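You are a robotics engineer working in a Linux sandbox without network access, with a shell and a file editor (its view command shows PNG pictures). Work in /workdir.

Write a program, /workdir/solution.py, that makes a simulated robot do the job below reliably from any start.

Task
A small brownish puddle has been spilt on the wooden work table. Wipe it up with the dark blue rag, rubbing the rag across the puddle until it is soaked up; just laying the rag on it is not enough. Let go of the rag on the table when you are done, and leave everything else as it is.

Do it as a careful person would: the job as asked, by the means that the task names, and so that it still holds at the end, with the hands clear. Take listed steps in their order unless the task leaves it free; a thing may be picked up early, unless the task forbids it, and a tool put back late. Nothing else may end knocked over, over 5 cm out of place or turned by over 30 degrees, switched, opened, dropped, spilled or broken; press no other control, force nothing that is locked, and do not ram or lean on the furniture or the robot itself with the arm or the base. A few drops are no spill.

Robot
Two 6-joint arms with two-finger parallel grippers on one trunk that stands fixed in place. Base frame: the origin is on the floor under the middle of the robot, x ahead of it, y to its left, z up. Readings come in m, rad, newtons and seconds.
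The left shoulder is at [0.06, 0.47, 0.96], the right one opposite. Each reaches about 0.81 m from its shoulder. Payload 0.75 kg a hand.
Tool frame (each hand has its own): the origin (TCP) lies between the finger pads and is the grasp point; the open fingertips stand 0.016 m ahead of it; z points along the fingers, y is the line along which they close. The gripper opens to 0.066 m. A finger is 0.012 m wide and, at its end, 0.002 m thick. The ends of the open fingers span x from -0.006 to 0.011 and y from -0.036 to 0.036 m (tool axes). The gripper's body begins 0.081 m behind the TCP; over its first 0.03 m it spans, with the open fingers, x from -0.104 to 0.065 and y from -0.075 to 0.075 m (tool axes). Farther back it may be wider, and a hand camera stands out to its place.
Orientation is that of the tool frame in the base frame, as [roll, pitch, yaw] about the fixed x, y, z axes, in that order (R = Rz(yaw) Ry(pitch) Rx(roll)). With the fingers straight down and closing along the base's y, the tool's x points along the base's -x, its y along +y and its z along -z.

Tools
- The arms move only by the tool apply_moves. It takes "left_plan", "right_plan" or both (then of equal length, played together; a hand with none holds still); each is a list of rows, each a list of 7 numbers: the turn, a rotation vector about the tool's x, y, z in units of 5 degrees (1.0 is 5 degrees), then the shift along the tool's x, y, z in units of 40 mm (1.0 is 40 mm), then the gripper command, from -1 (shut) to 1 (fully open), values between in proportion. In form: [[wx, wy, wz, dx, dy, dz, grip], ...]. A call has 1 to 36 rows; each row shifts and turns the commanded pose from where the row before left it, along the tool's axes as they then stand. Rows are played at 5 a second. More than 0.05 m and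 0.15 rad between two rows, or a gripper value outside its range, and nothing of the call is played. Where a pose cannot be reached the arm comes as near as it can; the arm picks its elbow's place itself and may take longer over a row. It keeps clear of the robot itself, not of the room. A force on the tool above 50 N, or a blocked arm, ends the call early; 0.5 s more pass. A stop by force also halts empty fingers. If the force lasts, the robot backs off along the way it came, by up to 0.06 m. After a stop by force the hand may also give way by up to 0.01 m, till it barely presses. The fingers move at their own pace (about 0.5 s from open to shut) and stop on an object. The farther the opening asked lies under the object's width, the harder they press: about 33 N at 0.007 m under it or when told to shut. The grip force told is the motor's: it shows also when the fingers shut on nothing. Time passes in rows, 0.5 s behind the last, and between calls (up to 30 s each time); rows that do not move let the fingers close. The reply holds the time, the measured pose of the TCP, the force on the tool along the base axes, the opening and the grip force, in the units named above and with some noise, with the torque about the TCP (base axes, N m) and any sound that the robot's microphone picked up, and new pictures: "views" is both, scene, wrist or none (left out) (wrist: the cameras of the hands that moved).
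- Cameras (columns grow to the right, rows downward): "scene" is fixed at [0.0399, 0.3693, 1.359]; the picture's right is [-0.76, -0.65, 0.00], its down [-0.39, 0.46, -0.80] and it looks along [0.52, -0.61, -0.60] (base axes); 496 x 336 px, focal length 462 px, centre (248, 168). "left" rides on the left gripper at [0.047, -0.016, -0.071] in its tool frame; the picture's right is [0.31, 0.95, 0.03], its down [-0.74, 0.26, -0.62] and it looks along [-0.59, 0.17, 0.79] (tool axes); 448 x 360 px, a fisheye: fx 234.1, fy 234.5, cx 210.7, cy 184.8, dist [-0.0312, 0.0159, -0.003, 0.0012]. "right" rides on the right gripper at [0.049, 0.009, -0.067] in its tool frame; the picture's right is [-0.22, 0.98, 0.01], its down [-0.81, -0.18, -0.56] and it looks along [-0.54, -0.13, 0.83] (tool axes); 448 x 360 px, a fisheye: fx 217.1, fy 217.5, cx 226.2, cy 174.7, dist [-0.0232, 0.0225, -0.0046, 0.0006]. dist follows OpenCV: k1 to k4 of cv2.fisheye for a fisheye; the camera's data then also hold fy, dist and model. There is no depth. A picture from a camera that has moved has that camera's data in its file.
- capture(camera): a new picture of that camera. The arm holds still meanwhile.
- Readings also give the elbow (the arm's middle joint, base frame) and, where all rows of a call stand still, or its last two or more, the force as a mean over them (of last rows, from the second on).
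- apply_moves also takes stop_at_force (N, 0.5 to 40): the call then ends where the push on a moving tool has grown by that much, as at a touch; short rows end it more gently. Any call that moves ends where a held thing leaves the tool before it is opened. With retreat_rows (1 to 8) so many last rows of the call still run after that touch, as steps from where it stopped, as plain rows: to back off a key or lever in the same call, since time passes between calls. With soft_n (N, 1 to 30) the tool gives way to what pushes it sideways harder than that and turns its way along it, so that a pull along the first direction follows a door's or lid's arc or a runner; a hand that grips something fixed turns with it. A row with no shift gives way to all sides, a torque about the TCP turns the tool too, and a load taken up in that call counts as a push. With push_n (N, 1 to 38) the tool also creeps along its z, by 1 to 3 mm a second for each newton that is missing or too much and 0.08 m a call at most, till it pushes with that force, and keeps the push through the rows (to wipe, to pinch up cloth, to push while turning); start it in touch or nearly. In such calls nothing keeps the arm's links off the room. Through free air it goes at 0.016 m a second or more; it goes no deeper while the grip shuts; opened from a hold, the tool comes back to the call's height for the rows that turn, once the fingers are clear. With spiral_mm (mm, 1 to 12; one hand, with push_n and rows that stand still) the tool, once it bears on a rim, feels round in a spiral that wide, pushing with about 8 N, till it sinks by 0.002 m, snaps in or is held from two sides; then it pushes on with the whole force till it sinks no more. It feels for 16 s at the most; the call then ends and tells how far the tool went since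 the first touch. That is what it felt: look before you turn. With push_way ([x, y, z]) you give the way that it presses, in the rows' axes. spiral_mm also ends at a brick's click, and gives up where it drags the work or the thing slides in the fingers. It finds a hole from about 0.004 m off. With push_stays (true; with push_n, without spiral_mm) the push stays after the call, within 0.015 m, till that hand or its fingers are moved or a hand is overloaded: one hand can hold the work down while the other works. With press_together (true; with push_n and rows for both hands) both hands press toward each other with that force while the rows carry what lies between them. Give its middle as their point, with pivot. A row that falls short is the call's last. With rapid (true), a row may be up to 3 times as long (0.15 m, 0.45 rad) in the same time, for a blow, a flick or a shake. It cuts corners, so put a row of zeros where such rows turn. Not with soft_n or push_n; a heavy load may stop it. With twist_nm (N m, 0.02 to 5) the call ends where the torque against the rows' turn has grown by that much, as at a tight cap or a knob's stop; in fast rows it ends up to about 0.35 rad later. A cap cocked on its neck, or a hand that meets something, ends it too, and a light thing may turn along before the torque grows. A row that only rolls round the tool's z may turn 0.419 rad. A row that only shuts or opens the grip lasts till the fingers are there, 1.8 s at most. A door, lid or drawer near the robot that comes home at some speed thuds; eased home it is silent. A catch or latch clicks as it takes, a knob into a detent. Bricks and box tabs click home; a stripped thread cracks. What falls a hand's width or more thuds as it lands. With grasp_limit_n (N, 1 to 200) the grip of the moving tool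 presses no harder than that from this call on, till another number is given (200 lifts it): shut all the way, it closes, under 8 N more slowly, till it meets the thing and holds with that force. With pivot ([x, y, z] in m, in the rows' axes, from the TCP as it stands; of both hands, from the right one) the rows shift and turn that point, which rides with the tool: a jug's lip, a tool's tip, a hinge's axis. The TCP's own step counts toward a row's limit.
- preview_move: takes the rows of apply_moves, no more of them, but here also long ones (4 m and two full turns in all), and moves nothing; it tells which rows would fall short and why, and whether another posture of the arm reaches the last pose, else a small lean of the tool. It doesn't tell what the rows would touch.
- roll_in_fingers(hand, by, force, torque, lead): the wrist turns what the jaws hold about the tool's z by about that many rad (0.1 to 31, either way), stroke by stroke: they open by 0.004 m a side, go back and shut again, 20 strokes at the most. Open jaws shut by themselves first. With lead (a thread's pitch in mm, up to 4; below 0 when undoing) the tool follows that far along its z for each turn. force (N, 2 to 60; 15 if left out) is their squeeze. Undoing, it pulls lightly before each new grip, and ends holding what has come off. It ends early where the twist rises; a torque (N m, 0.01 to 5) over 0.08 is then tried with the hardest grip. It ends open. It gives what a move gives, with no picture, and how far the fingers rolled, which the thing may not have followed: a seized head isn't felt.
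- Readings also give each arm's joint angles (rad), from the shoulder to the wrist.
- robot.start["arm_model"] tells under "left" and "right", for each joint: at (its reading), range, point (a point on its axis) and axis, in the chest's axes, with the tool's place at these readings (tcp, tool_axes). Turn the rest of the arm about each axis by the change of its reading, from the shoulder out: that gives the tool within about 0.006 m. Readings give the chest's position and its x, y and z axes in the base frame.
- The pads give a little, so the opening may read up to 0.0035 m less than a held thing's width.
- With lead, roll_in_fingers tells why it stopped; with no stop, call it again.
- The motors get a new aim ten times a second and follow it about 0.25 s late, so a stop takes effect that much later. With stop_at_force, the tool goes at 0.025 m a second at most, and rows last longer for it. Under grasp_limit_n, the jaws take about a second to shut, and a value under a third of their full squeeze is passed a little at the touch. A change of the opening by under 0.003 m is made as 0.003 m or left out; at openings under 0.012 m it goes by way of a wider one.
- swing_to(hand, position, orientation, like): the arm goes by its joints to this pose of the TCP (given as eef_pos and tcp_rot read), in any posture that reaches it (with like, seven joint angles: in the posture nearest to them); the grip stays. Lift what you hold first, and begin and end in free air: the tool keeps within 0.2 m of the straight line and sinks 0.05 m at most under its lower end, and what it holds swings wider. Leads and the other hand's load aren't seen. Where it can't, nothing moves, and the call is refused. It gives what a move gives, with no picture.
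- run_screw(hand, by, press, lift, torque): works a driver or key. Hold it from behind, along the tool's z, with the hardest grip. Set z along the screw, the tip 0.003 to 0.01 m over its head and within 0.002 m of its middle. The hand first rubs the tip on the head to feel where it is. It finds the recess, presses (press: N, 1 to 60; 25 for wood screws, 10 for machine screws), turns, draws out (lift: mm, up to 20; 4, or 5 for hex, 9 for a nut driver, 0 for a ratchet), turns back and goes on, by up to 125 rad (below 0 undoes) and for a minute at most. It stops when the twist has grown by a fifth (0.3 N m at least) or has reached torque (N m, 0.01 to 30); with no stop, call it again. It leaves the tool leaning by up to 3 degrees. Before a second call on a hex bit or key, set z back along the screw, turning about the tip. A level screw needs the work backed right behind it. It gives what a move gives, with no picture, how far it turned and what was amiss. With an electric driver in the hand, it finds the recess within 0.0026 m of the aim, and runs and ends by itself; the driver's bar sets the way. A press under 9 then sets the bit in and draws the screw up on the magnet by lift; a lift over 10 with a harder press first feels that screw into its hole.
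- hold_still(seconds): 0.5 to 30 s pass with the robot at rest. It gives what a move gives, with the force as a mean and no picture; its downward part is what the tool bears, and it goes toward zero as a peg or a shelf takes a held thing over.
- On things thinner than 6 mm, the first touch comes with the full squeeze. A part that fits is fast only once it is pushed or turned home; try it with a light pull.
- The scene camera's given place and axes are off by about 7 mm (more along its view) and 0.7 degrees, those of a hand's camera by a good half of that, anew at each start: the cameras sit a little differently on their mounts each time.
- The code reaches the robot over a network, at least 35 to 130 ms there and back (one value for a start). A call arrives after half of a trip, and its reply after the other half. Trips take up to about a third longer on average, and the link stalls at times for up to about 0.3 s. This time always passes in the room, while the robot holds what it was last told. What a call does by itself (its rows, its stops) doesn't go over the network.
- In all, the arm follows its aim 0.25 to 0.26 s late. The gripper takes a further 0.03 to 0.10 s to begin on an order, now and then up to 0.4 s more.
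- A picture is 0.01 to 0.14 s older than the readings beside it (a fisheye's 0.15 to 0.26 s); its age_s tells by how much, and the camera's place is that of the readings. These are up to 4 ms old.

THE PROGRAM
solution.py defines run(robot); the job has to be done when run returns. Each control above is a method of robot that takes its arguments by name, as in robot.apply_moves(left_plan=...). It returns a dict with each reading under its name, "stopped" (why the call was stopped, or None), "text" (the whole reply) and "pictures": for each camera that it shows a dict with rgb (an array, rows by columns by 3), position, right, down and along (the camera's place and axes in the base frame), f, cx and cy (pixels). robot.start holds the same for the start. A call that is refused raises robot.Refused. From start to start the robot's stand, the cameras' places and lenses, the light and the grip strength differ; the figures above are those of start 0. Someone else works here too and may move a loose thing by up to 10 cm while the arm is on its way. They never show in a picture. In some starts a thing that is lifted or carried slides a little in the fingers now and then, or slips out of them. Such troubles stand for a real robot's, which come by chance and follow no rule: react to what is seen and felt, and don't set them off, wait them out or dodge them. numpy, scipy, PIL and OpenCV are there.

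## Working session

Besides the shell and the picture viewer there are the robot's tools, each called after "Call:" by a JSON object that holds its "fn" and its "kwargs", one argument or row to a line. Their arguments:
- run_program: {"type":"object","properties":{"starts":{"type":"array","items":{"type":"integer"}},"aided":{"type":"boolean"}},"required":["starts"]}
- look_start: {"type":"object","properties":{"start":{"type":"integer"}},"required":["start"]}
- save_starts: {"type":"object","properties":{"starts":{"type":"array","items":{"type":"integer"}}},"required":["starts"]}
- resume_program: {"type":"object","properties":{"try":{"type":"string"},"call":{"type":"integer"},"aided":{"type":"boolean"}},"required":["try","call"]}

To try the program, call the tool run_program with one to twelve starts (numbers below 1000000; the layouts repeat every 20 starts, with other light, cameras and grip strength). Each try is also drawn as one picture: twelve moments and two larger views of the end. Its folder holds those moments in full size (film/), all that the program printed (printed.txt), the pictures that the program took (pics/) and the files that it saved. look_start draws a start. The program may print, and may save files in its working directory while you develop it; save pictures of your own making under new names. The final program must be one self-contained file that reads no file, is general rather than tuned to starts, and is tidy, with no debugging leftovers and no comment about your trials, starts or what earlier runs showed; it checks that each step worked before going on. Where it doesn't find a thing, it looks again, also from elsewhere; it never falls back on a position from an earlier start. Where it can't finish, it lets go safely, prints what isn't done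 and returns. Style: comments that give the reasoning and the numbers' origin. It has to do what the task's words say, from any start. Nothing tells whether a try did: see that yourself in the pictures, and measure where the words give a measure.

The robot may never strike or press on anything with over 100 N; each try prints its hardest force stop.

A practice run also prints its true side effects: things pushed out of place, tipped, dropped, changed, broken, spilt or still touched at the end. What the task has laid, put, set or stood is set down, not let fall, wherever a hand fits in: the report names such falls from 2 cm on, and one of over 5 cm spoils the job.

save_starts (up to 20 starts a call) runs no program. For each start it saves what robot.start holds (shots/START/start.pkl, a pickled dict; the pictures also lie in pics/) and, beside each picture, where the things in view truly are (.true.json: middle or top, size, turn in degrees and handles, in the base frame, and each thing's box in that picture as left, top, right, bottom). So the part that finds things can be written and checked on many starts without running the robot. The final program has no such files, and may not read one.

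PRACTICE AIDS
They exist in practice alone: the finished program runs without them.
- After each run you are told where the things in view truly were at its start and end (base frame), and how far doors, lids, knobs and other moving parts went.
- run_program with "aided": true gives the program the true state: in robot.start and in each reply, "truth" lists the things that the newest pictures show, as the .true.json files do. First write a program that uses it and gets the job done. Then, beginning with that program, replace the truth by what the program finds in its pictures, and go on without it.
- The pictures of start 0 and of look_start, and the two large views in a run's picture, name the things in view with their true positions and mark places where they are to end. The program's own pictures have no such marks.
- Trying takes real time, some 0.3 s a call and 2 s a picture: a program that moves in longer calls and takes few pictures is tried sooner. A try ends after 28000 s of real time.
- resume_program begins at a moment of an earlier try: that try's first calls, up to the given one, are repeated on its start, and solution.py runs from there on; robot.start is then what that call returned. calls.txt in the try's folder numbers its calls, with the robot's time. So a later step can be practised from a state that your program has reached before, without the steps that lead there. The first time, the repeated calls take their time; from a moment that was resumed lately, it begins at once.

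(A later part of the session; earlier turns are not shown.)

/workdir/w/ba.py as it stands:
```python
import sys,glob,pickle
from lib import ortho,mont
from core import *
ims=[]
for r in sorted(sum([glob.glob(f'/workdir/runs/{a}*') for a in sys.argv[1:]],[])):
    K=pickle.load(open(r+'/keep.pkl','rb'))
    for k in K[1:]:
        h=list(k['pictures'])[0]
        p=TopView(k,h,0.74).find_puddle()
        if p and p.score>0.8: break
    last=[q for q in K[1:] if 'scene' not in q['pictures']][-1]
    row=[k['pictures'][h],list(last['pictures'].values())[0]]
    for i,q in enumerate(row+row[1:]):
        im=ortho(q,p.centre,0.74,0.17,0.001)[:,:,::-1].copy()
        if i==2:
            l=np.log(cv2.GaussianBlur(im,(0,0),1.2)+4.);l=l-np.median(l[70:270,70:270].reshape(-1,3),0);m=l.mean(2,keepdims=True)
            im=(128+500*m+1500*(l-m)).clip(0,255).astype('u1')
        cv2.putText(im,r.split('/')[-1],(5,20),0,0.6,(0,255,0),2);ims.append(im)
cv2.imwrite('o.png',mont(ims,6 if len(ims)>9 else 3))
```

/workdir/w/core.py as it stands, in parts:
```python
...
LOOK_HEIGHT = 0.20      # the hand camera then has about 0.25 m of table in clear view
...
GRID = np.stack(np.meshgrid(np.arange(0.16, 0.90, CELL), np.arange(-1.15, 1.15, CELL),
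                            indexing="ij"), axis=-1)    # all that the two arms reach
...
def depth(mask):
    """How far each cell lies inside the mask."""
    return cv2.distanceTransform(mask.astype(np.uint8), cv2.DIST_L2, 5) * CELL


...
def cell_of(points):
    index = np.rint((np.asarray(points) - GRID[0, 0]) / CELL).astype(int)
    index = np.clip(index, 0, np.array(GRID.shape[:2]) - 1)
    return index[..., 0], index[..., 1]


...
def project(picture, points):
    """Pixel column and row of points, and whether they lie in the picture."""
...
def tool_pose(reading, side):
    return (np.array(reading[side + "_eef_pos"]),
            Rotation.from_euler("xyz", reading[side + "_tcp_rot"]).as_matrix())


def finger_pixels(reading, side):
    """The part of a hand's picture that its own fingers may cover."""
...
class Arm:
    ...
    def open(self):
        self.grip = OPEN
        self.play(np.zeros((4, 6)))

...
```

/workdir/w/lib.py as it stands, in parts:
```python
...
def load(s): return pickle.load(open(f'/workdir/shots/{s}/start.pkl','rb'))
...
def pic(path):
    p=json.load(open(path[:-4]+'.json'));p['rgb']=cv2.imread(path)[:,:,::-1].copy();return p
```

Call:
{"fn": "run_program", "kwargs": {
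  "starts": [100,101,102,103,104,105,106,107]
}}

```text
start 100: the program ran to its end; ended at 86 s after 29 calls; force stops 0; side effects: none; picture: runs/010_start100/film.png
truly, at the start (base frame, m): dark blue rag middle [0.475, -0.115, 0.744], its own corners [[0.385, -0.056, 0.74], [0.432, -0.039, 0.741], [0.571, -0.118, 0.74], [0.546, -0.072, 0.74]], 55% lying open; white paper serviette middle [0.525, 0.296, 0.739], its own corners [[0.456, 0.326, 0.738], [0.463, 0.333, 0.738], [0.588, 0.336, 0.739], [0.579, 0.342, 0.738]], 53% lying open; wick sticker middle [0.582, 0.209, 0.738], turned -156.0 degrees; waxy gold tin middle [0.622, -0.147, 0.758], turned -70.0 degrees; wooden craft stick middle [0.661, 0.148, 0.795], turned -136.0 degrees; wooden craft stick middle [0.683, 0.226, 0.799], turned -146.0 degrees; wooden craft stick middle [0.69, 0.196, 0.797], turned 140.0 degrees; purple wax bowl middle [0.691, 0.176, 0.767], turned -24.0 degrees; probe sheath middle [0.666, -0.065, 0.744], turned 89.0 degrees; wooden craft stick middle [0.711, 0.143, 0.799], turned -140.0 degrees; probe thermometer middle [0.668, -0.005, 0.744], turned 85.0 degrees; white kitchen scale middle [0.551, 0.44, 0.755], turned -88.0 degrees; gold tin lid middle [0.743, -0.112, 0.777], turned -81.0 degrees; teal gas lighter middle [0.706, 0.057, 0.743], turned -100.0 degrees; copper tin lid middle [0.709, -0.022, 0.745], turned -94.0 degrees; shut gold tin middle [0.743, -0.112, 0.759], turned -81.0 degrees
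truly, at the end (base frame, m): dark blue rag middle [0.49, -0.085, 0.746], its own corners [[0.45, 0.0, 0.74], [0.452, -0.022, 0.767], [0.573, -0.08, 0.74], [0.534, -0.036, 0.74]], 46% lying open; wick sticker middle [0.582, 0.209, 0.738], turned -156.0 degrees; probe thermometer middle [0.668, -0.005, 0.744], turned 85.0 degrees; white paper serviette middle [0.525, 0.296, 0.739], its own corners [[0.456, 0.326, 0.738], [0.463, 0.333, 0.738], [0.588, 0.336, 0.739], [0.579, 0.342, 0.738]], 53% lying open; wooden craft stick middle [0.69, 0.196, 0.797], turned 140.0 degrees; wooden craft stick middle [0.711, 0.143, 0.799], turned -140.0 degrees; wooden craft stick middle [0.683, 0.226, 0.799], turned -146.0 degrees; purple wax bowl middle [0.691, 0.176, 0.767], turned -24.0 degrees; probe sheath middle [0.666, -0.065, 0.744], turned 89.0 degrees; teal gas lighter middle [0.706, 0.057, 0.743], turned -100.0 degrees; waxy gold tin middle [0.622, -0.147, 0.758], turned -70.0 degrees; copper tin lid middle [0.709, -0.022, 0.745], turned -94.0 degrees; scale unit key middle [0.475, 0.381, 0.76], slid to -0.0 (shut 0.0, open 0.001); scale tare key middle [0.475, 0.401, 0.76], slid to -0.0 (shut 0.0, open 0.001); black tin lid middle [0.77, 0.063, 0.743], turned -94.0 degrees; gold tin lid middle [0.743, -0.112, 0.777], turned -81.0 degrees
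truly, parts that move: scale unit key slides from 0 (shut) to 1 (open) mm: -0 at the start, -0 to -0 on the way, -0 at the end; scale tare key slides from 0 (shut) to 1 (open) mm: -0 at the start, -0 to -0 on the way, -0 at the end; scale power key slides from 0 (shut) to 1 (open) mm: -0 at the start, -0 to -0 on the way, -0 at the end; thermometer unit key slides from 0 (shut) to 1 (open) mm: -0 at the start, -0 to -0 on the way, -0 at the end; thermometer power key slides from 0 (shut) to 1 (open) mm: -0 at the start, -0 to -0 on the way, -0 at the end; lighter button slides from 0 (shut) to 4 (open) mm: -0 at the start, -0 to -0 on the way, -0 at the end

start 101: the program ran to its end; ended at 91 s after 31 calls; force stops 0; side effects: none; picture: runs/010_start101/film.png
truly, at the start (base frame, m): dark blue rag middle [0.46, -0.132, 0.748], its own corners [[0.374, -0.068, 0.744], [0.421, -0.054, 0.745], [0.555, -0.141, 0.744], [0.533, -0.093, 0.744]], 55% lying open; white paper serviette middle [0.531, 0.275, 0.743], its own corners [[0.464, 0.309, 0.742], [0.472, 0.316, 0.742], [0.597, 0.312, 0.743], [0.589, 0.318, 0.742]], 53% lying open; waxy gold tin middle [0.612, -0.107, 0.762], turned -136.0 degrees; wooden craft stick middle [0.66, 0.121, 0.799], turned -139.0 degrees; wooden craft stick middle [0.686, 0.198, 0.803], turned -150.0 degrees; wooden craft stick middle [0.691, 0.167, 0.801], turned 137.0 degrees; probe sheath middle [0.654, -0.092, 0.748], turned 86.0 degrees; wooden craft stick middle [0.709, 0.113, 0.803], turned -143.0 degrees; probe thermometer middle [0.659, -0.032, 0.748], turned 82.0 degrees; purple wax bowl middle [0.691, 0.147, 0.771], turned -27.0 degrees; gold tin lid middle [0.733, -0.134, 0.781], turned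 -80.0 degrees; white kitchen scale middle [0.566, 0.418, 0.759], turned -91.0 degrees; teal gas lighter middle [0.7, 0.027, 0.747], turned -103.0 degrees
truly, at the end (base frame, m): dark blue rag middle [0.456, -0.129, 0.75], its own corners [[0.409, -0.06, 0.744], [0.419, -0.061, 0.775], [0.547, -0.129, 0.744], [0.525, -0.088, 0.744]], 49% lying open; wooden craft stick middle [0.66, 0.121, 0.799], turned -139.0 degrees; probe thermometer middle [0.659, -0.032, 0.748], turned 82.0 degrees; waxy gold tin middle [0.612, -0.107, 0.762], turned -136.0 degrees; white paper serviette middle [0.531, 0.275, 0.743], its own corners [[0.464, 0.309, 0.742], [0.472, 0.316, 0.742], [0.597, 0.312, 0.743], [0.589, 0.318, 0.742]], 53% lying open; wooden craft stick middle [0.691, 0.167, 0.801], turned 137.0 degrees; wooden craft stick middle [0.709, 0.113, 0.803], turned -143.0 degrees; wooden craft stick middle [0.686, 0.198, 0.803], turned -150.0 degrees; purple wax bowl middle [0.691, 0.147, 0.771], turned -27.0 degrees; probe sheath middle [0.654, -0.092, 0.748], turned 86.0 degrees; teal gas lighter middle [0.7, 0.027, 0.747], turned -103.0 degrees; copper tin lid middle [0.698, -0.051, 0.749], turned -97.0 degrees; scale unit key middle [0.487, 0.363, 0.764], slid to -0.0 (shut 0.0, open 0.001); wick sticker middle [0.657, 0.247, 0.742], turned -126.0 degrees; scale tare key middle [0.487, 0.383, 0.764], slid to -0.0 (shut 0.0, open 0.001); scale power key middle [0.487, 0.403, 0.764], slid to -0.0 (shut 0.0, open 0.001)
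truly, parts that move: scale unit key slides from 0 (shut) to 1 (open) mm: -0 at the start, -0 to -0 on the way, -0 at the end; scale tare key slides from 0 (shut) to 1 (open) mm: -0 at the start, -0 to -0 on the way, -0 at the end; scale power key slides from 0 (shut) to 1 (open) mm: -0 at the start, -0 to -0 on the way, -0 at the end; thermometer unit key slides from 0 (shut) to 1 (open) mm: -0 at the start, -0 to -0 on the way, -0 at the end; thermometer power key slides from 0 (shut) to 1 (open) mm: -0 at the start, -0 to -0 on the way, -0 at the end

start 102: the program ran to its end; ended at 91 s after 31 calls; force stops 0; side effects: none; picture: runs/010_start102/film.png
truly, at the start (base frame, m): dark blue rag middle [0.414, -0.09, 0.744], its own corners [[0.319, -0.037, 0.74], [0.365, -0.017, 0.741], [0.509, -0.086, 0.74], [0.481, -0.042, 0.74]], 55% lying open; waxy gold tin middle [0.555, -0.153, 0.758], turned -145.0 degrees; probe sheath middle [0.6, -0.025, 0.744], turned 94.0 degrees; wooden craft stick middle [0.579, 0.187, 0.795], turned -131.0 degrees; gold tin lid middle [0.669, -0.053, 0.777], turned -57.0 degrees; white paper serviette middle [0.432, 0.323, 0.739], its own corners [[0.36, 0.348, 0.738], [0.368, 0.356, 0.738], [0.492, 0.368, 0.739], [0.483, 0.373, 0.738]], 53% lying open; shut gold tin middle [0.669, -0.053, 0.759], turned -57.0 degrees; wooden craft stick middle [0.604, 0.236, 0.797], turned 144.0 degrees; wooden craft stick middle [0.595, 0.266, 0.799], turned -142.0 degrees; wooden craft stick middle [0.629, 0.186, 0.799], turned -135.0 degrees; copper tin lid middle [0.639, 0.021, 0.745], turned -89.0 degrees; probe thermometer middle [0.597, 0.035, 0.744], turned 89.0 degrees; purple wax bowl middle [0.606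, 0.217, 0.767], turned -19.0 degrees; scale unit key middle [0.376, 0.405, 0.76], slid to -0.0 (shut 0.0, open 0.001); lighter button middle [0.621, 0.067, 0.743], slid to -0.0 (shut 0.0, open 0.004); scale tare key middle [0.374, 0.425, 0.76], slid to -0.0 (shut 0.0, open 0.001)
truly, at the end (base frame, m): dark blue rag middle [0.431, -0.088, 0.748], its own corners [[0.38, -0.014, 0.74], [0.393, -0.018, 0.768], [0.521, -0.089, 0.74], [0.49, -0.044, 0.74]], 49% lying open; wooden craft stick middle [0.579, 0.187, 0.795], turned -131.0 degrees; probe thermometer middle [0.597, 0.035, 0.744], turned 89.0 degrees; white paper serviette middle [0.432, 0.323, 0.739], its own corners [[0.36, 0.348, 0.738], [0.368, 0.356, 0.738], [0.492, 0.368, 0.739], [0.483, 0.373, 0.738]], 53% lying open; wooden craft stick middle [0.604, 0.236, 0.797], turned 144.0 degrees; wooden craft stick middle [0.629, 0.186, 0.799], turned -135.0 degrees; wooden craft stick middle [0.595, 0.266, 0.799], turned -142.0 degrees; purple wax bowl middle [0.606, 0.217, 0.767], turned -19.0 degrees; lighter button middle [0.621, 0.067, 0.743], slid to -0.0 (shut 0.0, open 0.004); probe sheath middle [0.6, -0.025, 0.744], turned 94.0 degrees; teal gas lighter middle [0.631, 0.099, 0.743], turned -95.0 degrees; copper tin lid middle [0.639, 0.021, 0.745], turned -89.0 degrees; wick sticker middle [0.529, 0.336, 0.738], turned -107.0 degrees; waxy gold tin middle [0.555, -0.153, 0.758], turned -145.0 degrees; gold tin lid middle [0.669, -0.053, 0.777], turned -57.0 degrees; shut gold tin middle [0.669, -0.053, 0.759], turned -57.0 degrees
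truly, parts that move: scale unit key slides from 0 (shut) to 1 (open) mm: -0 at the start, -0 to -0 on the way, -0 at the end; lighter button slides from 0 (shut) to 4 (open) mm: -0 at the start, -0 to -0 on the way, -0 at the end; scale tare key slides from 0 (shut) to 1 (open) mm: -0 at the start, -0 to -0 on the way, -0 at the end; scale power key slides from 0 (shut) to 1 (open) mm: -0 at the start, -0 to -0 on the way, -0 at the end; thermometer unit key slides from 0 (shut) to 1 (open) mm: -0 at the start, -0 to -0 on the way, -0 at the end

start 103: the program ran to its end; ended at 86 s after 28 calls; force stops 0; side effects: none; picture: runs/010_start103/film.png
truly, at the start (base frame, m): dark blue rag middle [0.482, -0.828, 0.756], its own corners [[0.395, -0.766, 0.751], [0.442, -0.751, 0.752], [0.578, -0.835, 0.751], [0.554, -0.788, 0.751]], 55% lying open; crumpled tissue middle [0.559, 0.009, 0.761]; scale unit key middle [0.502, -0.332, 0.771], slid to -0.0 (shut 0.0, open 0.001); scale tare key middle [0.502, -0.312, 0.771], slid to -0.0 (shut 0.0, open 0.001); scale power key middle [0.502, -0.292, 0.771], slid to -0.0 (shut 0.0, open 0.001); white paper serviette middle [0.548, -0.42, 0.751], its own corners [[0.48, -0.387, 0.749], [0.488, -0.38, 0.749], [0.613, -0.382, 0.75], [0.604, -0.376, 0.75]], 53% lying open; white kitchen scale middle [0.58, -0.277, 0.766], turned -90.0 degrees
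truly, at the end (base frame, m): dark blue rag middle [0.511, -0.807, 0.756], its own corners [[0.427, -0.74, 0.758], [0.471, -0.73, 0.754], [0.605, -0.812, 0.751], [0.582, -0.769, 0.751]], 55% lying open; wooden craft stick middle [0.678, -0.572, 0.807], turned -138.0 degrees; white paper serviette middle [0.548, -0.42, 0.751], its own corners [[0.48, -0.387, 0.749], [0.488, -0.38, 0.749], [0.613, -0.382, 0.75], [0.604, -0.376, 0.75]], 53% lying open; wooden craft stick middle [0.709, -0.526, 0.808], turned 138.0 degrees; probe thermometer middle [0.679, -0.725, 0.756], turned 83.0 degrees; wooden craft stick middle [0.728, -0.579, 0.81], turned -142.0 degrees; wooden craft stick middle [0.704, -0.495, 0.81], turned -149.0 degrees; purple wax bowl middle [0.709, -0.545, 0.778], turned -26.0 degrees; crumpled tissue middle [0.559, 0.009, 0.761]; teal gas lighter middle [0.72, -0.665, 0.754], turned -102.0 degrees; probe sheath middle [0.675, -0.785, 0.756], turned 87.0 degrees; scale unit key middle [0.502, -0.332, 0.771], slid to -0.0 (shut 0.0, open 0.001); wick sticker middle [0.685, -0.456, 0.749], turned -146.0 degrees; copper tin lid middle [0.719, -0.744, 0.757], turned -96.0 degrees; scale tare key middle [0.502, -0.312, 0.771], slid to -0.0 (shut 0.0, open 0.001); scale power key middle [0.502, -0.292, 0.771], slid to -0.0 (shut 0.0, open 0.001)
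truly, parts that move: scale unit key slides from 0 (shut) to 1 (open) mm: -0 at the start, -0 to -0 on the way, -0 at the end; scale tare key slides from 0 (shut) to 1 (open) mm: -0 at the start, -0 to -0 on the way, -0 at the end; scale power key slides from 0 (shut) to 1 (open) mm: -0 at the start, -0 to -0 on the way, -0 at the end; lighter button slides from 0 (shut) to 4 (open) mm: -0 at the start, -0 to -0 on the way, -0 at the end; thermometer unit key slides from 0 (shut) to 1 (open) mm: -0 at the start, -0 to -0 on the way, -0 at the end; thermometer power key slides from 0 (shut) to 1 (open) mm: -0 at the start, -0 to -0 on the way, -0 at the end

start 104: the program ran to its end; ended at 90 s after 30 calls; force stops 0; side effects: none; picture: runs/010_start104/film.png
truly, at the start (base frame, m): dark blue rag middle [0.44, -0.061, 0.747], its own corners [[0.35, -0.002, 0.742], [0.396, 0.015, 0.744], [0.535, -0.064, 0.742], [0.51, -0.018, 0.742]], 55% lying open; wooden craft stick middle [0.625, 0.203, 0.798], turned -136.0 degrees; white paper serviette middle [0.488, 0.35, 0.742], its own corners [[0.419, 0.38, 0.74], [0.427, 0.387, 0.741], [0.552, 0.39, 0.741], [0.543, 0.396, 0.741]], 53% lying open; wooden craft stick middle [0.654, 0.25, 0.8], turned 140.0 degrees; wooden craft stick middle [0.647, 0.281, 0.801], turned -146.0 degrees; waxy gold tin middle [0.607, -0.111, 0.76], turned -75.0 degrees; scale unit key middle [0.438, 0.435, 0.762], slid to -0.0 (shut 0.0, open 0.001); wooden craft stick middle [0.674, 0.198, 0.801], turned -139.0 degrees; purple wax bowl middle [0.654, 0.231, 0.769], turned -23.0 degrees; scale tare key middle [0.438, 0.455, 0.762], slid to -0.0 (shut 0.0, open 0.001); probe thermometer middle [0.632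, 0.05, 0.747], turned 85.0 degrees; wick sticker middle [0.596, 0.352, 0.74], turned -99.0 degrees; scale power key middle [0.437, 0.475, 0.762], slid to -0.0 (shut 0.0, open 0.001); probe sheath middle [0.631, -0.01, 0.747], turned 89.0 degrees; teal gas lighter middle [0.67, 0.111, 0.745], turned -99.0 degrees; copper tin lid middle [0.673, 0.033, 0.748], turned -93.0 degrees
truly, at the end (base frame, m): dark blue rag middle [0.442, -0.06, 0.747], its own corners [[0.351, -0.001, 0.742], [0.397, 0.013, 0.743], [0.539, -0.059, 0.742], [0.507, -0.014, 0.742]], 56% lying open; wooden craft stick middle [0.625, 0.203, 0.798], turned -136.0 degrees; probe thermometer middle [0.632, 0.05, 0.747], turned 85.0 degrees; white paper serviette middle [0.488, 0.35, 0.742], its own corners [[0.419, 0.38, 0.74], [0.427, 0.387, 0.741], [0.552, 0.39, 0.741], [0.543, 0.396, 0.741]], 53% lying open; wooden craft stick middle [0.654, 0.25, 0.8], turned 140.0 degrees; wooden craft stick middle [0.674, 0.198, 0.801], turned -139.0 degrees; wooden craft stick middle [0.647, 0.281, 0.801], turned -146.0 degrees; purple wax bowl middle [0.654, 0.231, 0.769], turned -23.0 degrees; teal gas lighter middle [0.67, 0.111, 0.745], turned -99.0 degrees; probe sheath middle [0.631, -0.01, 0.747], turned 89.0 degrees; copper tin lid middle [0.673, 0.033, 0.748], turned -93.0 degrees; wick sticker middle [0.596, 0.352, 0.74], turned -99.0 degrees; scale unit key middle [0.438, 0.435, 0.762], slid to -0.0 (shut 0.0, open 0.001); waxy gold tin middle [0.607, -0.111, 0.76], turned -75.0 degrees; gold tin lid middle [0.708, -0.03, 0.78], turned -93.0 degrees; black tin lid middle [0.734, 0.118, 0.746], turned -93.0 degrees
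truly, parts that move: scale unit key slides from 0 (shut) to 1 (open) mm: -0 at the start, -0 to -0 on the way, -0 at the end; scale tare key slides from 0 (shut) to 1 (open) mm: -0 at the start, -0 to -0 on the way, -0 at the end; scale power key slides from 0 (shut) to 1 (open) mm: -0 at the start, -0 to -0 on the way, -0 at the end; lighter button slides from 0 (shut) to 4 (open) mm: -0 at the start, -0 to -0 on the way, -0 at the end; thermometer unit key slides from 0 (shut) to 1 (open) mm: -0 at the start, -0 to -0 on the way, -0 at the end; thermometer power key slides from 0 (shut) to 1 (open) mm: -0 at the start, -0 to -0 on the way, -0 at the end

start 105: the program ran to its end; ended at 89 s after 31 calls; force stops 0; side effects: none; picture: runs/010_start105/film.png
truly, at the start (base frame, m): dark blue rag middle [0.418, -0.029, 0.75], its own corners [[0.321, 0.017, 0.746], [0.364, 0.04, 0.747], [0.513, -0.019, 0.746], [0.482, 0.023, 0.746]], 55% lying open; wooden craft stick middle [0.577, 0.338, 0.805], turned -139.0 degrees; wooden craft stick middle [0.566, 0.258, 0.801], turned -128.0 degrees; wick sticker middle [0.483, 0.307, 0.744], turned -58.0 degrees; wooden craft stick middle [0.587, 0.309, 0.803], turned 148.0 degrees; white paper serviette middle [0.41, 0.385, 0.745], its own corners [[0.337, 0.405, 0.744], [0.344, 0.413, 0.744], [0.467, 0.433, 0.745], [0.458, 0.438, 0.744]], 53% lying open; purple wax bowl middle [0.591, 0.289, 0.773], turned -16.0 degrees; wooden craft stick middle [0.615, 0.26, 0.804], turned -132.0 degrees; scale unit key middle [0.349, 0.462, 0.765], slid to -0.0 (shut 0.0, open 0.001); scale tare key middle [0.346, 0.482, 0.765], slid to -0.0 (shut 0.0, open 0.001); waxy gold tin middle [0.556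, -0.008, 0.764], turned -73.0 degrees; scale power key middle [0.342, 0.502, 0.765], slid to -0.0 (shut 0.0, open 0.001); white kitchen scale middle [0.416, 0.531, 0.761], turned -80.0 degrees; probe thermometer middle [0.593, 0.107, 0.75], turned 93.0 degrees; teal gas lighter middle [0.623, 0.173, 0.749], turned -92.0 degrees; speckled purple bowl middle [0.659, 0.441, 0.773], turned -86.0 degrees
truly, at the end (base frame, m): dark blue rag middle [0.446, -0.021, 0.751], its own corners [[0.401, 0.051, 0.746], [0.428, 0.039, 0.759], [0.523, -0.011, 0.745], [0.502, 0.027, 0.746]], 46% lying open; wooden craft stick middle [0.566, 0.258, 0.801], turned -128.0 degrees; wick sticker middle [0.483, 0.307, 0.744], turned -58.0 degrees; probe thermometer middle [0.593, 0.107, 0.75], turned 93.0 degrees; wooden craft stick middle [0.615, 0.26, 0.804], turned -132.0 degrees; wooden craft stick middle [0.587, 0.309, 0.803], turned 148.0 degrees; wooden craft stick middle [0.577, 0.338, 0.805], turned -139.0 degrees; white paper serviette middle [0.41, 0.385, 0.745], its own corners [[0.337, 0.405, 0.744], [0.344, 0.413, 0.744], [0.467, 0.433, 0.745], [0.458, 0.438, 0.744]], 53% lying open; purple wax bowl middle [0.591, 0.289, 0.773], turned -16.0 degrees; waxy gold tin middle [0.558, -0.009, 0.764], turned -72.0 degrees; probe sheath middle [0.6, 0.047, 0.75], turned 97.0 degrees; teal gas lighter middle [0.623, 0.173, 0.749], turned -92.0 degrees; copper tin lid middle [0.636, 0.096, 0.751], turned -86.0 degrees; scale unit key middle [0.349, 0.462, 0.765], slid to -0.0 (shut 0.0, open 0.001); black tin lid middle [0.685, 0.188, 0.749], turned -86.0 degrees; scale tare key middle [0.346, 0.482, 0.765], slid to -0.0 (shut 0.0, open 0.001)
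truly, parts that move: scale unit key slides from 0 (shut) to 1 (open) mm: -0 at the start, -0 to -0 on the way, -0 at the end; scale tare key slides from 0 (shut) to 1 (open) mm: -0 at the start, -0 to -0 on the way, -0 at the end; scale power key slides from 0 (shut) to 1 (open) mm: -0 at the start, -0 to -0 on the way, -0 at the end; lighter button slides from 0 (shut) to 4 (open) mm: -0 at the start, -0 to -0 on the way, -0 at the end; thermometer unit key slides from 0 (shut) to 1 (open) mm: -0 at the start, -0 to -0 on the way, -0 at the end; thermometer power key slides from 0 (shut) to 1 (open) mm: -0 at the start, -0 to -0 on the way, -0 at the end

start 106: the program ran to its end; ended at 86 s after 29 calls; force stops 0; side effects: none; picture: runs/010_start106/film.png
truly, at the start (base frame, m): dark blue rag middle [0.495, -0.057, 0.75], its own corners [[0.402, -0.003, 0.745], [0.448, 0.016, 0.746], [0.591, -0.055, 0.745], [0.563, -0.011, 0.745]], 55% lying open; waxy gold tin middle [0.674, -0.086, 0.763], turned -107.0 degrees; white paper serviette middle [0.522, 0.356, 0.745], its own corners [[0.451, 0.382, 0.743], [0.458, 0.389, 0.743], [0.583, 0.399, 0.744], [0.574, 0.404, 0.744]], 53% lying open; probe sheath middle [0.683, 0.004, 0.75], turned 92.0 degrees; scale unit key middle [0.468, 0.438, 0.765], slid to -0.0 (shut 0.0, open 0.001); wooden craft stick middle [0.666, 0.216, 0.801], turned -133.0 degrees; scale tare key middle [0.466, 0.458, 0.765], slid to -0.0 (shut 0.0, open 0.001); scale power key middle [0.464, 0.478, 0.765], slid to -0.0 (shut 0.0, open 0.001); gold tin lid middle [0.761, -0.012, 0.782], turned -90.0 degrees; wooden craft stick middle [0.692, 0.265, 0.802], turned 143.0 degrees; wooden craft stick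 middle [0.684, 0.295, 0.804], turned -143.0 degrees; probe thermometer middle [0.682, 0.064, 0.75], turned 88.0 degrees
truly, at the end (base frame, m): dark blue rag middle [0.462, -0.026, 0.75], its own corners [[0.398, 0.036, 0.745], [0.426, 0.012, 0.75], [0.548, -0.007, 0.745], [0.505, 0.031, 0.745]], 48% lying open; wooden craft stick middle [0.666, 0.216, 0.801], turned -133.0 degrees; probe thermometer middle [0.682, 0.064, 0.75], turned 88.0 degrees; white paper serviette middle [0.522, 0.356, 0.745], its own corners [[0.451, 0.382, 0.743], [0.458, 0.389, 0.743], [0.583, 0.399, 0.744], [0.574, 0.404, 0.744]], 53% lying open; wooden craft stick middle [0.692, 0.265, 0.802], turned 143.0 degrees; wooden craft stick middle [0.716, 0.214, 0.804], turned -136.0 degrees; wooden craft stick middle [0.684, 0.295, 0.804], turned -143.0 degrees; purple wax bowl middle [0.694, 0.246, 0.772], turned -20.0 degrees; probe sheath middle [0.683, 0.004, 0.75], turned 92.0 degrees; teal gas lighter middle [0.716, 0.127, 0.748], turned -96.0 degrees; copper tin lid middle [0.723, 0.049, 0.751], turned -90.0 degrees; scale unit key middle [0.468, 0.438, 0.765], slid to -0.0 (shut 0.0, open 0.001); wick sticker middle [0.64, 0.356, 0.743], turned -83.0 degrees; waxy gold tin middle [0.674, -0.086, 0.763], turned -107.0 degrees; gold tin lid middle [0.761, -0.012, 0.782], turned -90.0 degrees; black tin lid middle [0.78, 0.137, 0.749], turned -90.0 degrees
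truly, parts that move: scale unit key slides from 0 (shut) to 1 (open) mm: -0 at the start, -0 to -0 on the way, -0 at the end; scale tare key slides from 0 (shut) to 1 (open) mm: -0 at the start, -0 to -0 on the way, -0 at the end; scale power key slides from 0 (shut) to 1 (open) mm: -0 at the start, -0 to -0 on the way, -0 at the end; thermometer unit key slides from 0 (shut) to 1 (open) mm: -0 at the start, -0 to -0 on the way, -0 at the end; thermometer power key slides from 0 (shut) to 1 (open) mm: -0 at the start, -0 to -0 on the way, -0 at the end; lighter button slides from 0 (shut) to 4 (open) mm: -0 at the start, -0 to -0 on the way, -0 at the end

start 107: the program ran to its end; ended at 98 s after 33 calls; force stops 0; side effects: none; picture: runs/010_start107/film.png
truly, at the start (base frame, m): dark blue rag middle [0.501, -0.809, 0.754], its own corners [[0.41, -0.75, 0.75], [0.457, -0.733, 0.751], [0.596, -0.811, 0.75], [0.571, -0.765, 0.75]], 55% lying open; scale unit key middle [0.496, -0.312, 0.77], slid to -0.0 (shut 0.0, open 0.001); white paper serviette middle [0.546, -0.398, 0.749], its own corners [[0.477, -0.368, 0.748], [0.485, -0.361, 0.748], [0.61, -0.357, 0.749], [0.601, -0.351, 0.748]], 53% lying open; scale tare key middle [0.495, -0.293, 0.77], slid to -0.0 (shut 0.0, open 0.001); crumpled tissue middle [0.538, 0.031, 0.76]; scale power key middle [0.494, -0.273, 0.77], slid to -0.0 (shut 0.0, open 0.001); white kitchen scale middle [0.572, -0.253, 0.765], turned -88.0 degrees; wooden craft stick middle [0.684, -0.544, 0.805], turned -135.0 degrees; wooden craft stick middle [0.706, -0.465, 0.809], turned -146.0 degrees; wooden craft stick middle [0.713, -0.496, 0.807], turned 141.0 degrees; wick sticker middle [0.68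, -0.419, 0.748], turned -133.0 degrees; purple wax bowl middle [0.714, -0.515, 0.777], turned -23.0 degrees; wooden craft stick middle [0.734, -0.548, 0.809], turned -139.0 degrees; probe thermometer middle [0.692, -0.697, 0.754], turned 85.0 degrees; teal gas lighter middle [0.73, -0.635, 0.753], turned -99.0 degrees
truly, at the end (base frame, m): dark blue rag middle [0.537, -0.776, 0.755], its own corners [[0.473, -0.698, 0.752], [0.501, -0.711, 0.75], [0.627, -0.777, 0.75], [0.596, -0.733, 0.75]], 50% lying open; wooden craft stick middle [0.684, -0.544, 0.805], turned -135.0 degrees; wooden craft stick middle [0.713, -0.496, 0.807], turned 141.0 degrees; wooden craft stick middle [0.734, -0.548, 0.809], turned -139.0 degrees; wooden craft stick middle [0.706, -0.465, 0.809], turned -146.0 degrees; probe thermometer middle [0.692, -0.697, 0.754], turned 85.0 degrees; purple wax bowl middle [0.714, -0.515, 0.777], turned -23.0 degrees; white paper serviette middle [0.546, -0.398, 0.749], its own corners [[0.477, -0.368, 0.748], [0.485, -0.361, 0.748], [0.61, -0.357, 0.749], [0.601, -0.351, 0.748]], 53% lying open; crumpled tissue middle [0.538, 0.031, 0.76]; teal gas lighter middle [0.73, -0.635, 0.753], turned -99.0 degrees; probe sheath middle [0.691, -0.757, 0.754], turned 90.0 degrees; wick sticker middle [0.68, -0.419, 0.748], turned -133.0 degrees; copper tin lid middle [0.733, -0.713, 0.755], turned -93.0 degrees; scale unit key middle [0.496, -0.312, 0.77], slid to -0.0 (shut 0.0, open 0.001); black tin lid middle [0.794, -0.628, 0.753], turned -93.0 degrees; scale tare key middle [0.495, -0.293, 0.77], slid to -0.0 (shut 0.0, open 0.001)
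truly, parts that move: scale unit key slides from 0 (shut) to 1 (open) mm: -0 at the start, -0 to -0 on the way, -0 at the end; scale tare key slides from 0 (shut) to 1 (open) mm: -0 at the start, -0 to -0 on the way, -0 at the end; scale power key slides from 0 (shut) to 1 (open) mm: -0 at the start, -0 to -0 on the way, -0 at the end; thermometer power key slides from 0 (shut) to 1 (open) mm: -0 at the start, -0 to -0 on the way, -0 at the end; lighter button slides from 0 (shut) to 4 (open) mm: -0 at the start, -0 to -0 on the way, -0 at the end
```

```bash
cd /workdir/w && python3 ba.py 010 && grep -h "wet_spots\|free_place\|pinch_place\|rag_shift" ../runs/010*/log.txt | paste - - - - ; cut -c1-120 ../runs/010_start104/log.txt
```

```text
  pinch_place -> [ 0.47 -0.1 ]	  rag_shift -> [[ 0.    -0.004] 0.9985112]	  free_place -> [ 0.468 -0.1  ]	  wet_spots -> mask 0.0cm2 
  pinch_place -> [ 0.438 -0.122]	  rag_shift -> [[ 0.002 -0.006] 0.7774206]	  free_place -> [ 0.428 -0.128]	  wet_spots -> mask 0.0cm2 
  pinch_place -> [ 0.41  -0.088]	  rag_shift -> [[ 0.004 -0.004] 0.9407648]	  free_place -> [ 0.424 -0.092]	  wet_spots -> mask 0.0cm2 
  pinch_place -> [ 0.462 -0.836]	  rag_shift -> [[0.004 0.006] 0.94453603]	  free_place -> [ 0.494 -0.824]	  wet_spots -> mask 1.0cm2 [ 0.442 -0.74 ]
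  pinch_place -> [ 0.43  -0.054]	  rag_shift -> [[ 0.004 -0.002] 0.91810393]	  free_place -> [ 0.432 -0.066]	  wet_spots -> mask 0.0cm2 
  pinch_place -> [ 0.42  -0.018]	  rag_shift -> [[ 0.    -0.002] 0.92398155]	  free_place -> [ 0.448 -0.02 ]	  wet_spots -> mask 0.0cm2 
  pinch_place -> [ 0.486 -0.044]	  rag_shift -> [[ 0.004 -0.01 ] 0.95784384]	  free_place -> [ 0.448 -0.038]	  wet_spots -> mask 0.0cm2 
  pinch_place -> [ 0.496 -0.792]	  rag_shift -> [[ 0.004 -0.014] 0.9470185]	  free_place -> [ 0.53  -0.778]	  wet_spots -> mask 0.0cm2 
  find_rag -> S(scene 0.97 [ 0.435 -0.063] 192)
  find_rag -> S(left 0.87 [ 0.434 -0.078] 186)
  find_rag -> S(right 0.52 [ 0.443 -0.069] 125)
  locate_rag -> [ 0.435 -0.063]
  find_puddle -> S(scene 0.74 [ 0.198 -0.381] 42)
  find_puddle -> S(left 0.81 [0.429 0.116] 54)
  find_puddle -> S(right 0.91 [0.449 0.124] 54)
r t5.4 n18 pushNone [0.3313, -0.4706, 1.0137] [3.125, -0.003, 3.138] F[12.6, 0.3, 2.8] w0.066   
l t7.8 n9 pushNone [0.4179, 0.1358, 0.9437] [3.14, 0.002, 2.393] F[-12.8, 11.8, -0.7] w0.066   
l t8.8 n2 pushNone [0.418, 0.1358, 0.9436] [3.14, 0.002, 2.393] F[-11.1, 12.2, -1.5] w0.066   PIC1
  find_puddle -> S(left 1.00 [0.43  0.125] 51)
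  locate_puddle -> [S(left 1.00 [0.43  0.125] 51) S(right 0.91 [0.449 0.124] 54) S(left 0.81 [0.429 0.116] 54)]
l t11.1 n7 pushNone [0.5249, 0.1697, 0.9395] [-3.136, 0.002, 2.562] F[-24.4, 14.6, -4.9] w0.066   
l t12.1 n2 pushNone [0.525, 0.1697, 0.9395] [-3.136, 0.002, 2.562] F[-23.3, 15.4, -7.0] w0.066   PIC2
l t15.2 n12 pushNone [0.3712, 0.0127, 0.9391] [3.137, 0.0, 2.166] F[-15.0, 22.1, -4.6] w0.066   
l t16.2 n2 pushNone [0.3712, 0.0127, 0.9391] [3.137, 0.0, 2.166] F[-14.6, 21.8, -4.8] w0.066   PIC3
  find_rag -> S(left 1.00 [ 0.435 -0.062] 191)
  pinch_place -> [ 0.43  -0.054]
l t18.4 n8 pushNone [0.427, -0.0543, 0.8138] [3.138, 0.298, 2.181] F[-15.5, 21.8, 2.7] w0.066   
l t19.4 n2 pushNone [0.4274, -0.0546, 0.8139] [3.138, 0.3, 2.181] F[-16.0, 21.9, 1.5] w0.066   PIC4
  rag_shift -> [[ 0.004 -0.002] 0.91810393]
l t21.8 n8 push7.0 [0.4293, -0.0572, 0.7924] [3.138, 0.306, 2.182] F[-0.1, -1.2, 5.5] w0.056   
l t24.2 n8 push7.0 [0.4291, -0.0568, 0.7668] [3.138, 0.304, 2.182] F[-0.2, -0.1, 4.7] w0.056   
l t26.4 n8 push7.0 [0.4308, -0.0589, 0.7625] [3.138, 0.316, 2.182] F[-11.0, 15.7, 11.9] w0.0559   
l t28.5 n8 push7.0 [0.4308, -0.0589, 0.7625] [3.138, 0.316, 2.182] F[-11.3, 15.9, 11.7] w0.0559   
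l t31.5 n6 push7.0 [0.4321, -0.0615, 0.7623] [3.138, 0.332, 2.185] F[-14.1, 21.3, 11.1] w0.0095   
  take_rag -> True
l t35.3 n16 push4.0 [0.4351, 0.1094, 0.7615] [-3.142, 0.038, 2.184] F[6.8, -11.9, 8.3] w0.0093   
l t41.5 n28 push4.0 [0.4321, 0.0946, 0.7612] [3.129, 0.016, 2.196] F[17.9, -10.6, 8.3] w0.009   
l t48.0 n30 push4.0 [0.4459, 0.1537, 0.7615] [3.129, 0.012, 2.196] F[16.4, -7.5, 7.7] w0.0087   
l t52.6 n20 push4.0 [0.4124, 0.1164, 0.7613] [3.129, 0.019, 2.194] F[15.4, -10.0, 7.9] w0.0081   
l t56.8 n18 push4.0 [0.3978, 0.0773, 0.7617] [3.128, 0.014, 2.192] F[-7.6, 15.6, 8.5] w0.0081   
l t63.6 n31 push4.0 [0.4503, 0.1605, 0.7614] [3.136, 0.03, 2.185] F[15.3, -13.9, 9.1] w0.008   
l t69.1 n25 push4.0 [0.4207, 0.1576, 0.7613] [3.131, 0.016, 2.194] F[-9.3, 13.6, 13.2] w0.008   
l t75.7 n30 push4.0 [0.4257, 0.1086, 0.7617] [3.142, 0.011, 2.183] F[-14.1, 9.7, 7.8] w0.008   
  rub -> None
  free_place -> [ 0.432 -0.066]
l t79.5 n15 push1.0 [0.4389, -0.0545, 0.7637] [3.133, 0.359, 2.187] F[-13.6, 21.3, 7.4] w0.0079   
l t81.7 n4 pushNone [0.4399, -0.0542, 0.7642] [3.131, 0.361, 2.187] F[-4.6, 6.5, 1.8] w0.0655   
l t83.3 n5 pushNone [0.4339, -0.0511, 0.8145] [3.136, 0.321, 2.187] F[-0.2, 1.9, -7.9] w0.0658   
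l t84.5 n3 pushNone [0.4369, -0.0553, 0.8507] [3.134, 0.354, 2.187] F[-1.4, 0.7, -7.8] w0.0658   
l t86.5 n7 pushNone [0.3768, 0.0137, 0.9483] [3.137, 0.026, 2.171] F[16.7, -23.2, 2.3] w0.0658   
l t87.4 n2 pushNone [0.3768, 0.0137, 0.9483] [3.137, 0.026, 2.171] F[16.8, -24.3, 1.4] w0.0658   PIC5
  find_rag -> S(left 1.00 [ 0.439 -0.062] 189)
l t89.5 n7 pushNone [0.4147, 0.1353, 0.9385] [-3.133, -0.009, 2.391] F[16.1, -15.9, 0.8] w0.0658   
l t90.4 n2 pushNone [0.4147, 0.1354, 0.9384] [-3.133, -0.009, 2.391] F[15.4, -16.0, 0.6] w0.0658   PIC6
  wet_spots -> mask 0.0cm2 
```

View /workdir/w/o.png

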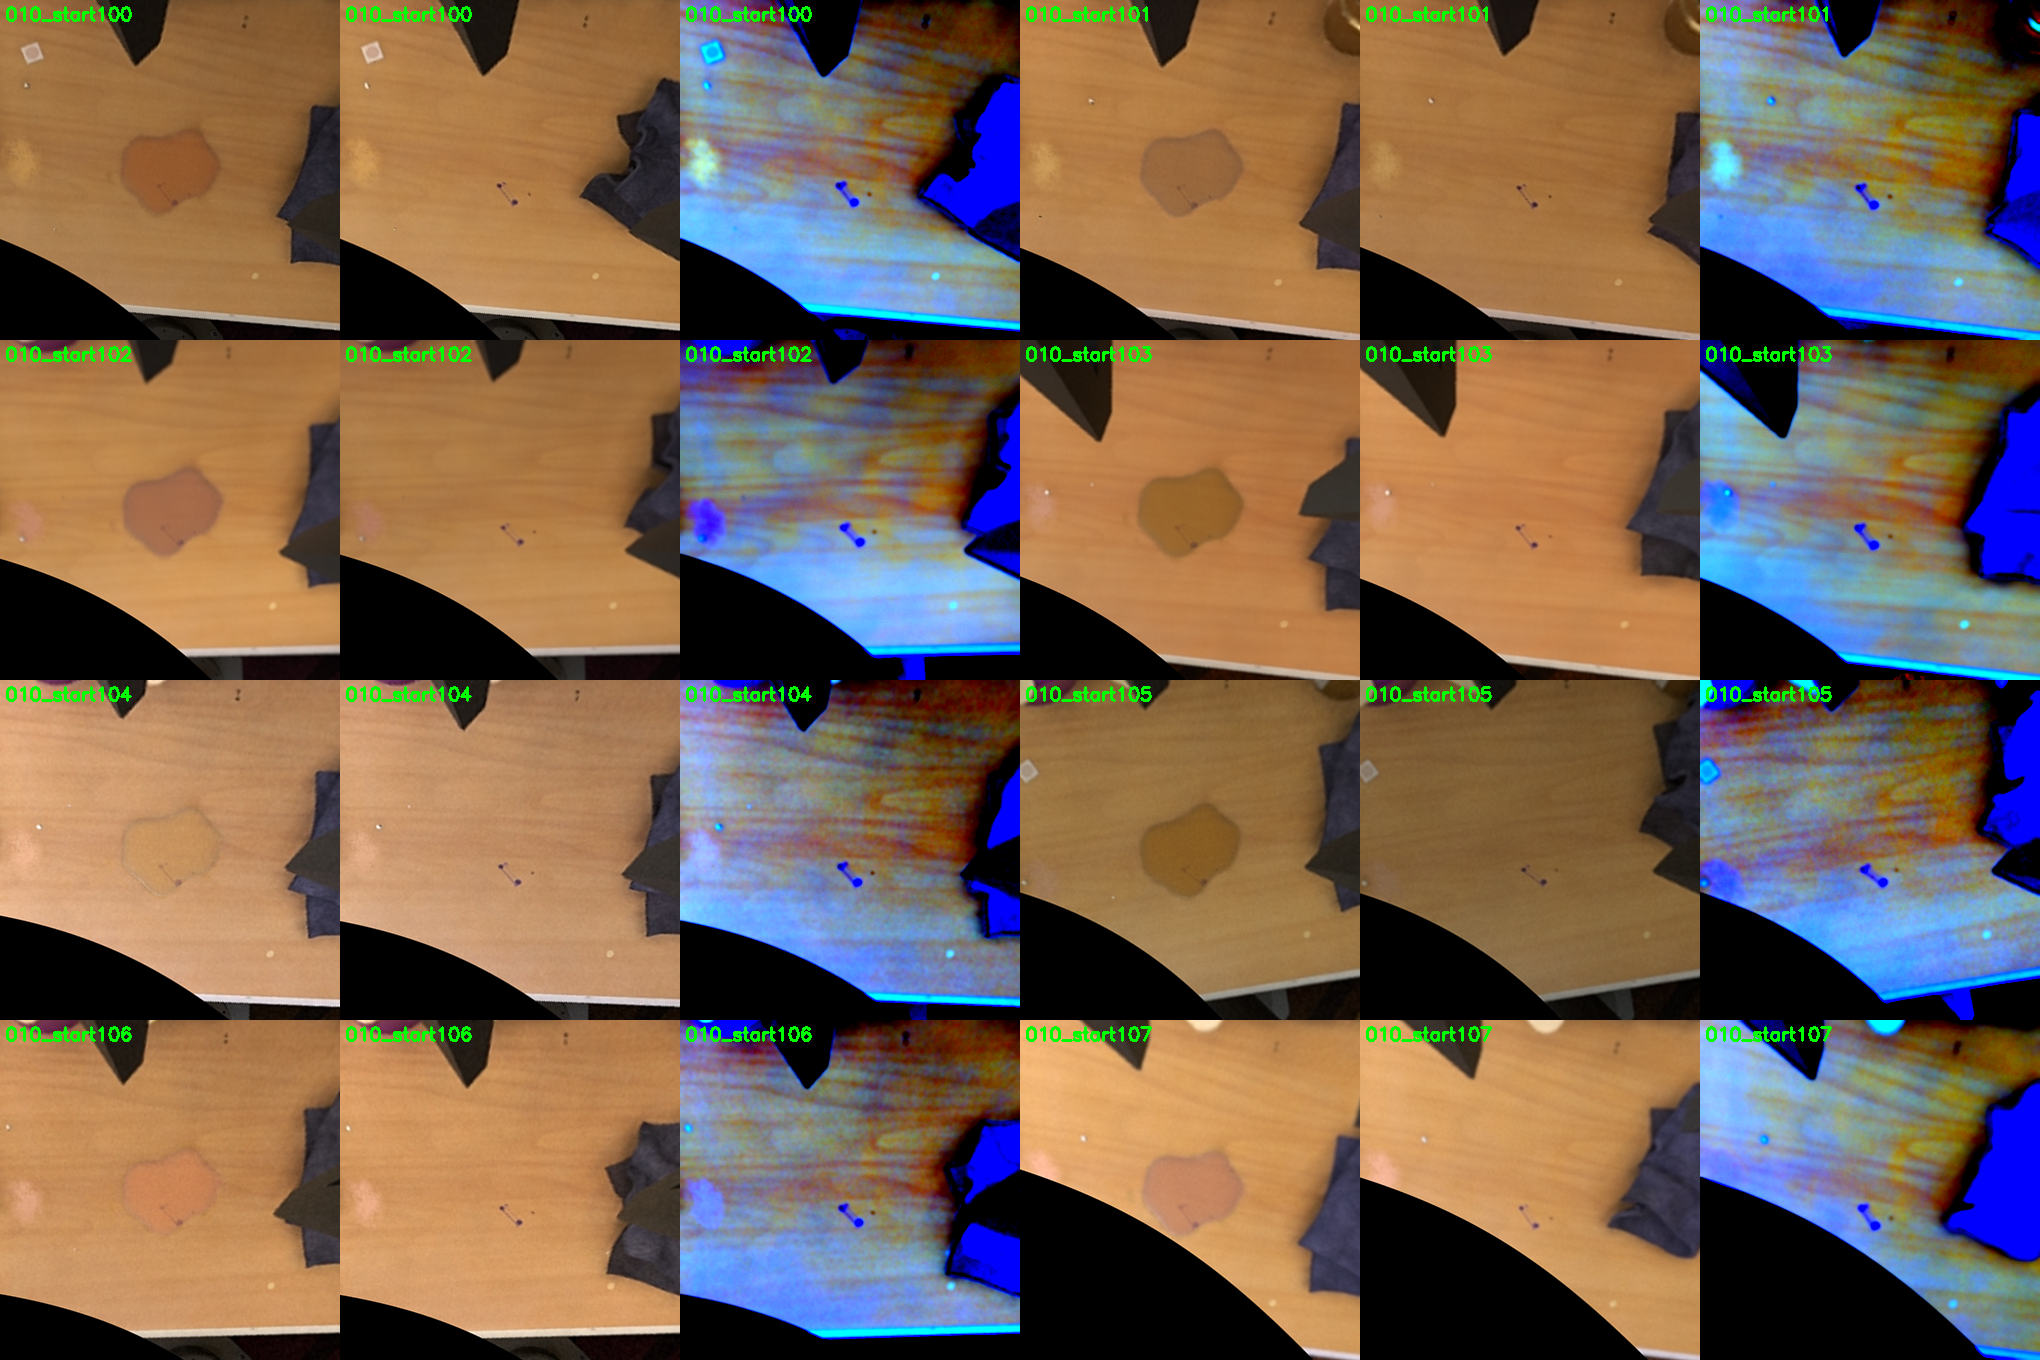

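```bash
cd /workdir/w && cat > cl.py <<'E'
from core import *
import pickle,glob
from lib import load
plane=GRID-GRID.mean(axis=(0,1))
R=[]
for s,st in [(s,load(s)) for s in range(80)]+[(107,pickle.load(open('../runs/010_start107/keep.pkl','rb'))[0])]:
    for side in ('left','right'):
        p,A=tool_pose(st,side);pic=st['pictures'][side]
        c,r,ins=project(pic,p+LOOK_HEIGHT*A[:,2]+plane@A[:,:2].T)
        clear=ins&(cv2.remap(finger_pixels(st,side),c,r,0)==0)
        d=depth(clear);cam=A.T@(pic['position']-p)
        now=np.array([-0.03,-1.5*cam[1]])
        sc=np.minimum(d,0.12)-0.2*np.linalg.norm(plane,axis=-1);i=np.unravel_index(sc.argmax(),sc.shape)
        R.append([s,side=='left',d[cell_of(now+GRID.mean(axis=(0,1)))],d[i],*plane[i],*cam,*(A.T@pic['along'])])
R=np.array(R);np.set_printoptions(precision=3,suppress=True,linewidth=200)
print(R[np.argsort(R[:,2])[:14]]);print(np.percentile(R,[0,5,50,95,100],axis=0))
E
python3 cl.py
```

```text
[[50.     0.     0.084  0.096 -0.011 -0.031  0.047  0.016 -0.072 -0.608 -0.174  0.774]
 [30.     0.     0.085  0.103 -0.005 -0.033  0.048  0.018 -0.072 -0.521 -0.129  0.844]
 [20.     0.     0.085  0.099 -0.011 -0.033  0.047  0.017 -0.071 -0.619 -0.212  0.756]
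 [75.     0.     0.085  0.096 -0.015 -0.029  0.046  0.015 -0.069 -0.641 -0.13   0.756]
 [61.     1.     0.085  0.095 -0.041  0.031  0.05  -0.016 -0.068 -0.616  0.223  0.756]
 [ 8.     1.     0.085  0.099 -0.011  0.031  0.047 -0.017 -0.071 -0.599  0.156  0.785]
 [49.     0.     0.085  0.106 -0.003 -0.033  0.049  0.017 -0.071 -0.572 -0.135  0.809]
 [36.     1.     0.085  0.107 -0.001  0.033  0.05  -0.018 -0.07  -0.594  0.088  0.8  ]
 [43.     0.     0.085  0.109 -0.001 -0.033  0.049  0.017 -0.069 -0.568 -0.114  0.815]
 [55.     1.     0.085  0.092 -0.027  0.029  0.048 -0.016 -0.072 -0.63   0.124  0.766]
 [33.     0.     0.086  0.099 -0.015 -0.027  0.05   0.014 -0.072 -0.643 -0.115  0.757]
 [44.     0.     0.086  0.12   0.015 -0.033  0.052  0.017 -0.07  -0.519 -0.126  0.846]
 [59.     0.     0.086  0.104 -0.003 -0.029  0.045  0.014 -0.068 -0.599 -0.123  0.791]
 [28.     0.     0.086  0.107 -0.001 -0.025  0.048  0.013 -0.071 -0.522 -0.205  0.828]]
[[  0.      0.      0.084   0.092  -0.041  -0.039   0.043  -0.02   -0.073  -0.655  -0.229   0.747]
 [  4.      0.      0.085   0.096  -0.029  -0.037   0.046  -0.018  -0.072  -0.634  -0.205   0.756]
 [ 40.      0.5     0.091   0.106  -0.011   0.001   0.051  -0.001  -0.069  -0.579  -0.004   0.803]
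 [ 76.      1.      0.096   0.118   0.005   0.035   0.057   0.018  -0.066  -0.512   0.206   0.846]
 [107.      1.      0.101   0.121   0.015   0.037   0.059   0.019  -0.066  -0.495   0.225   0.851]]
```

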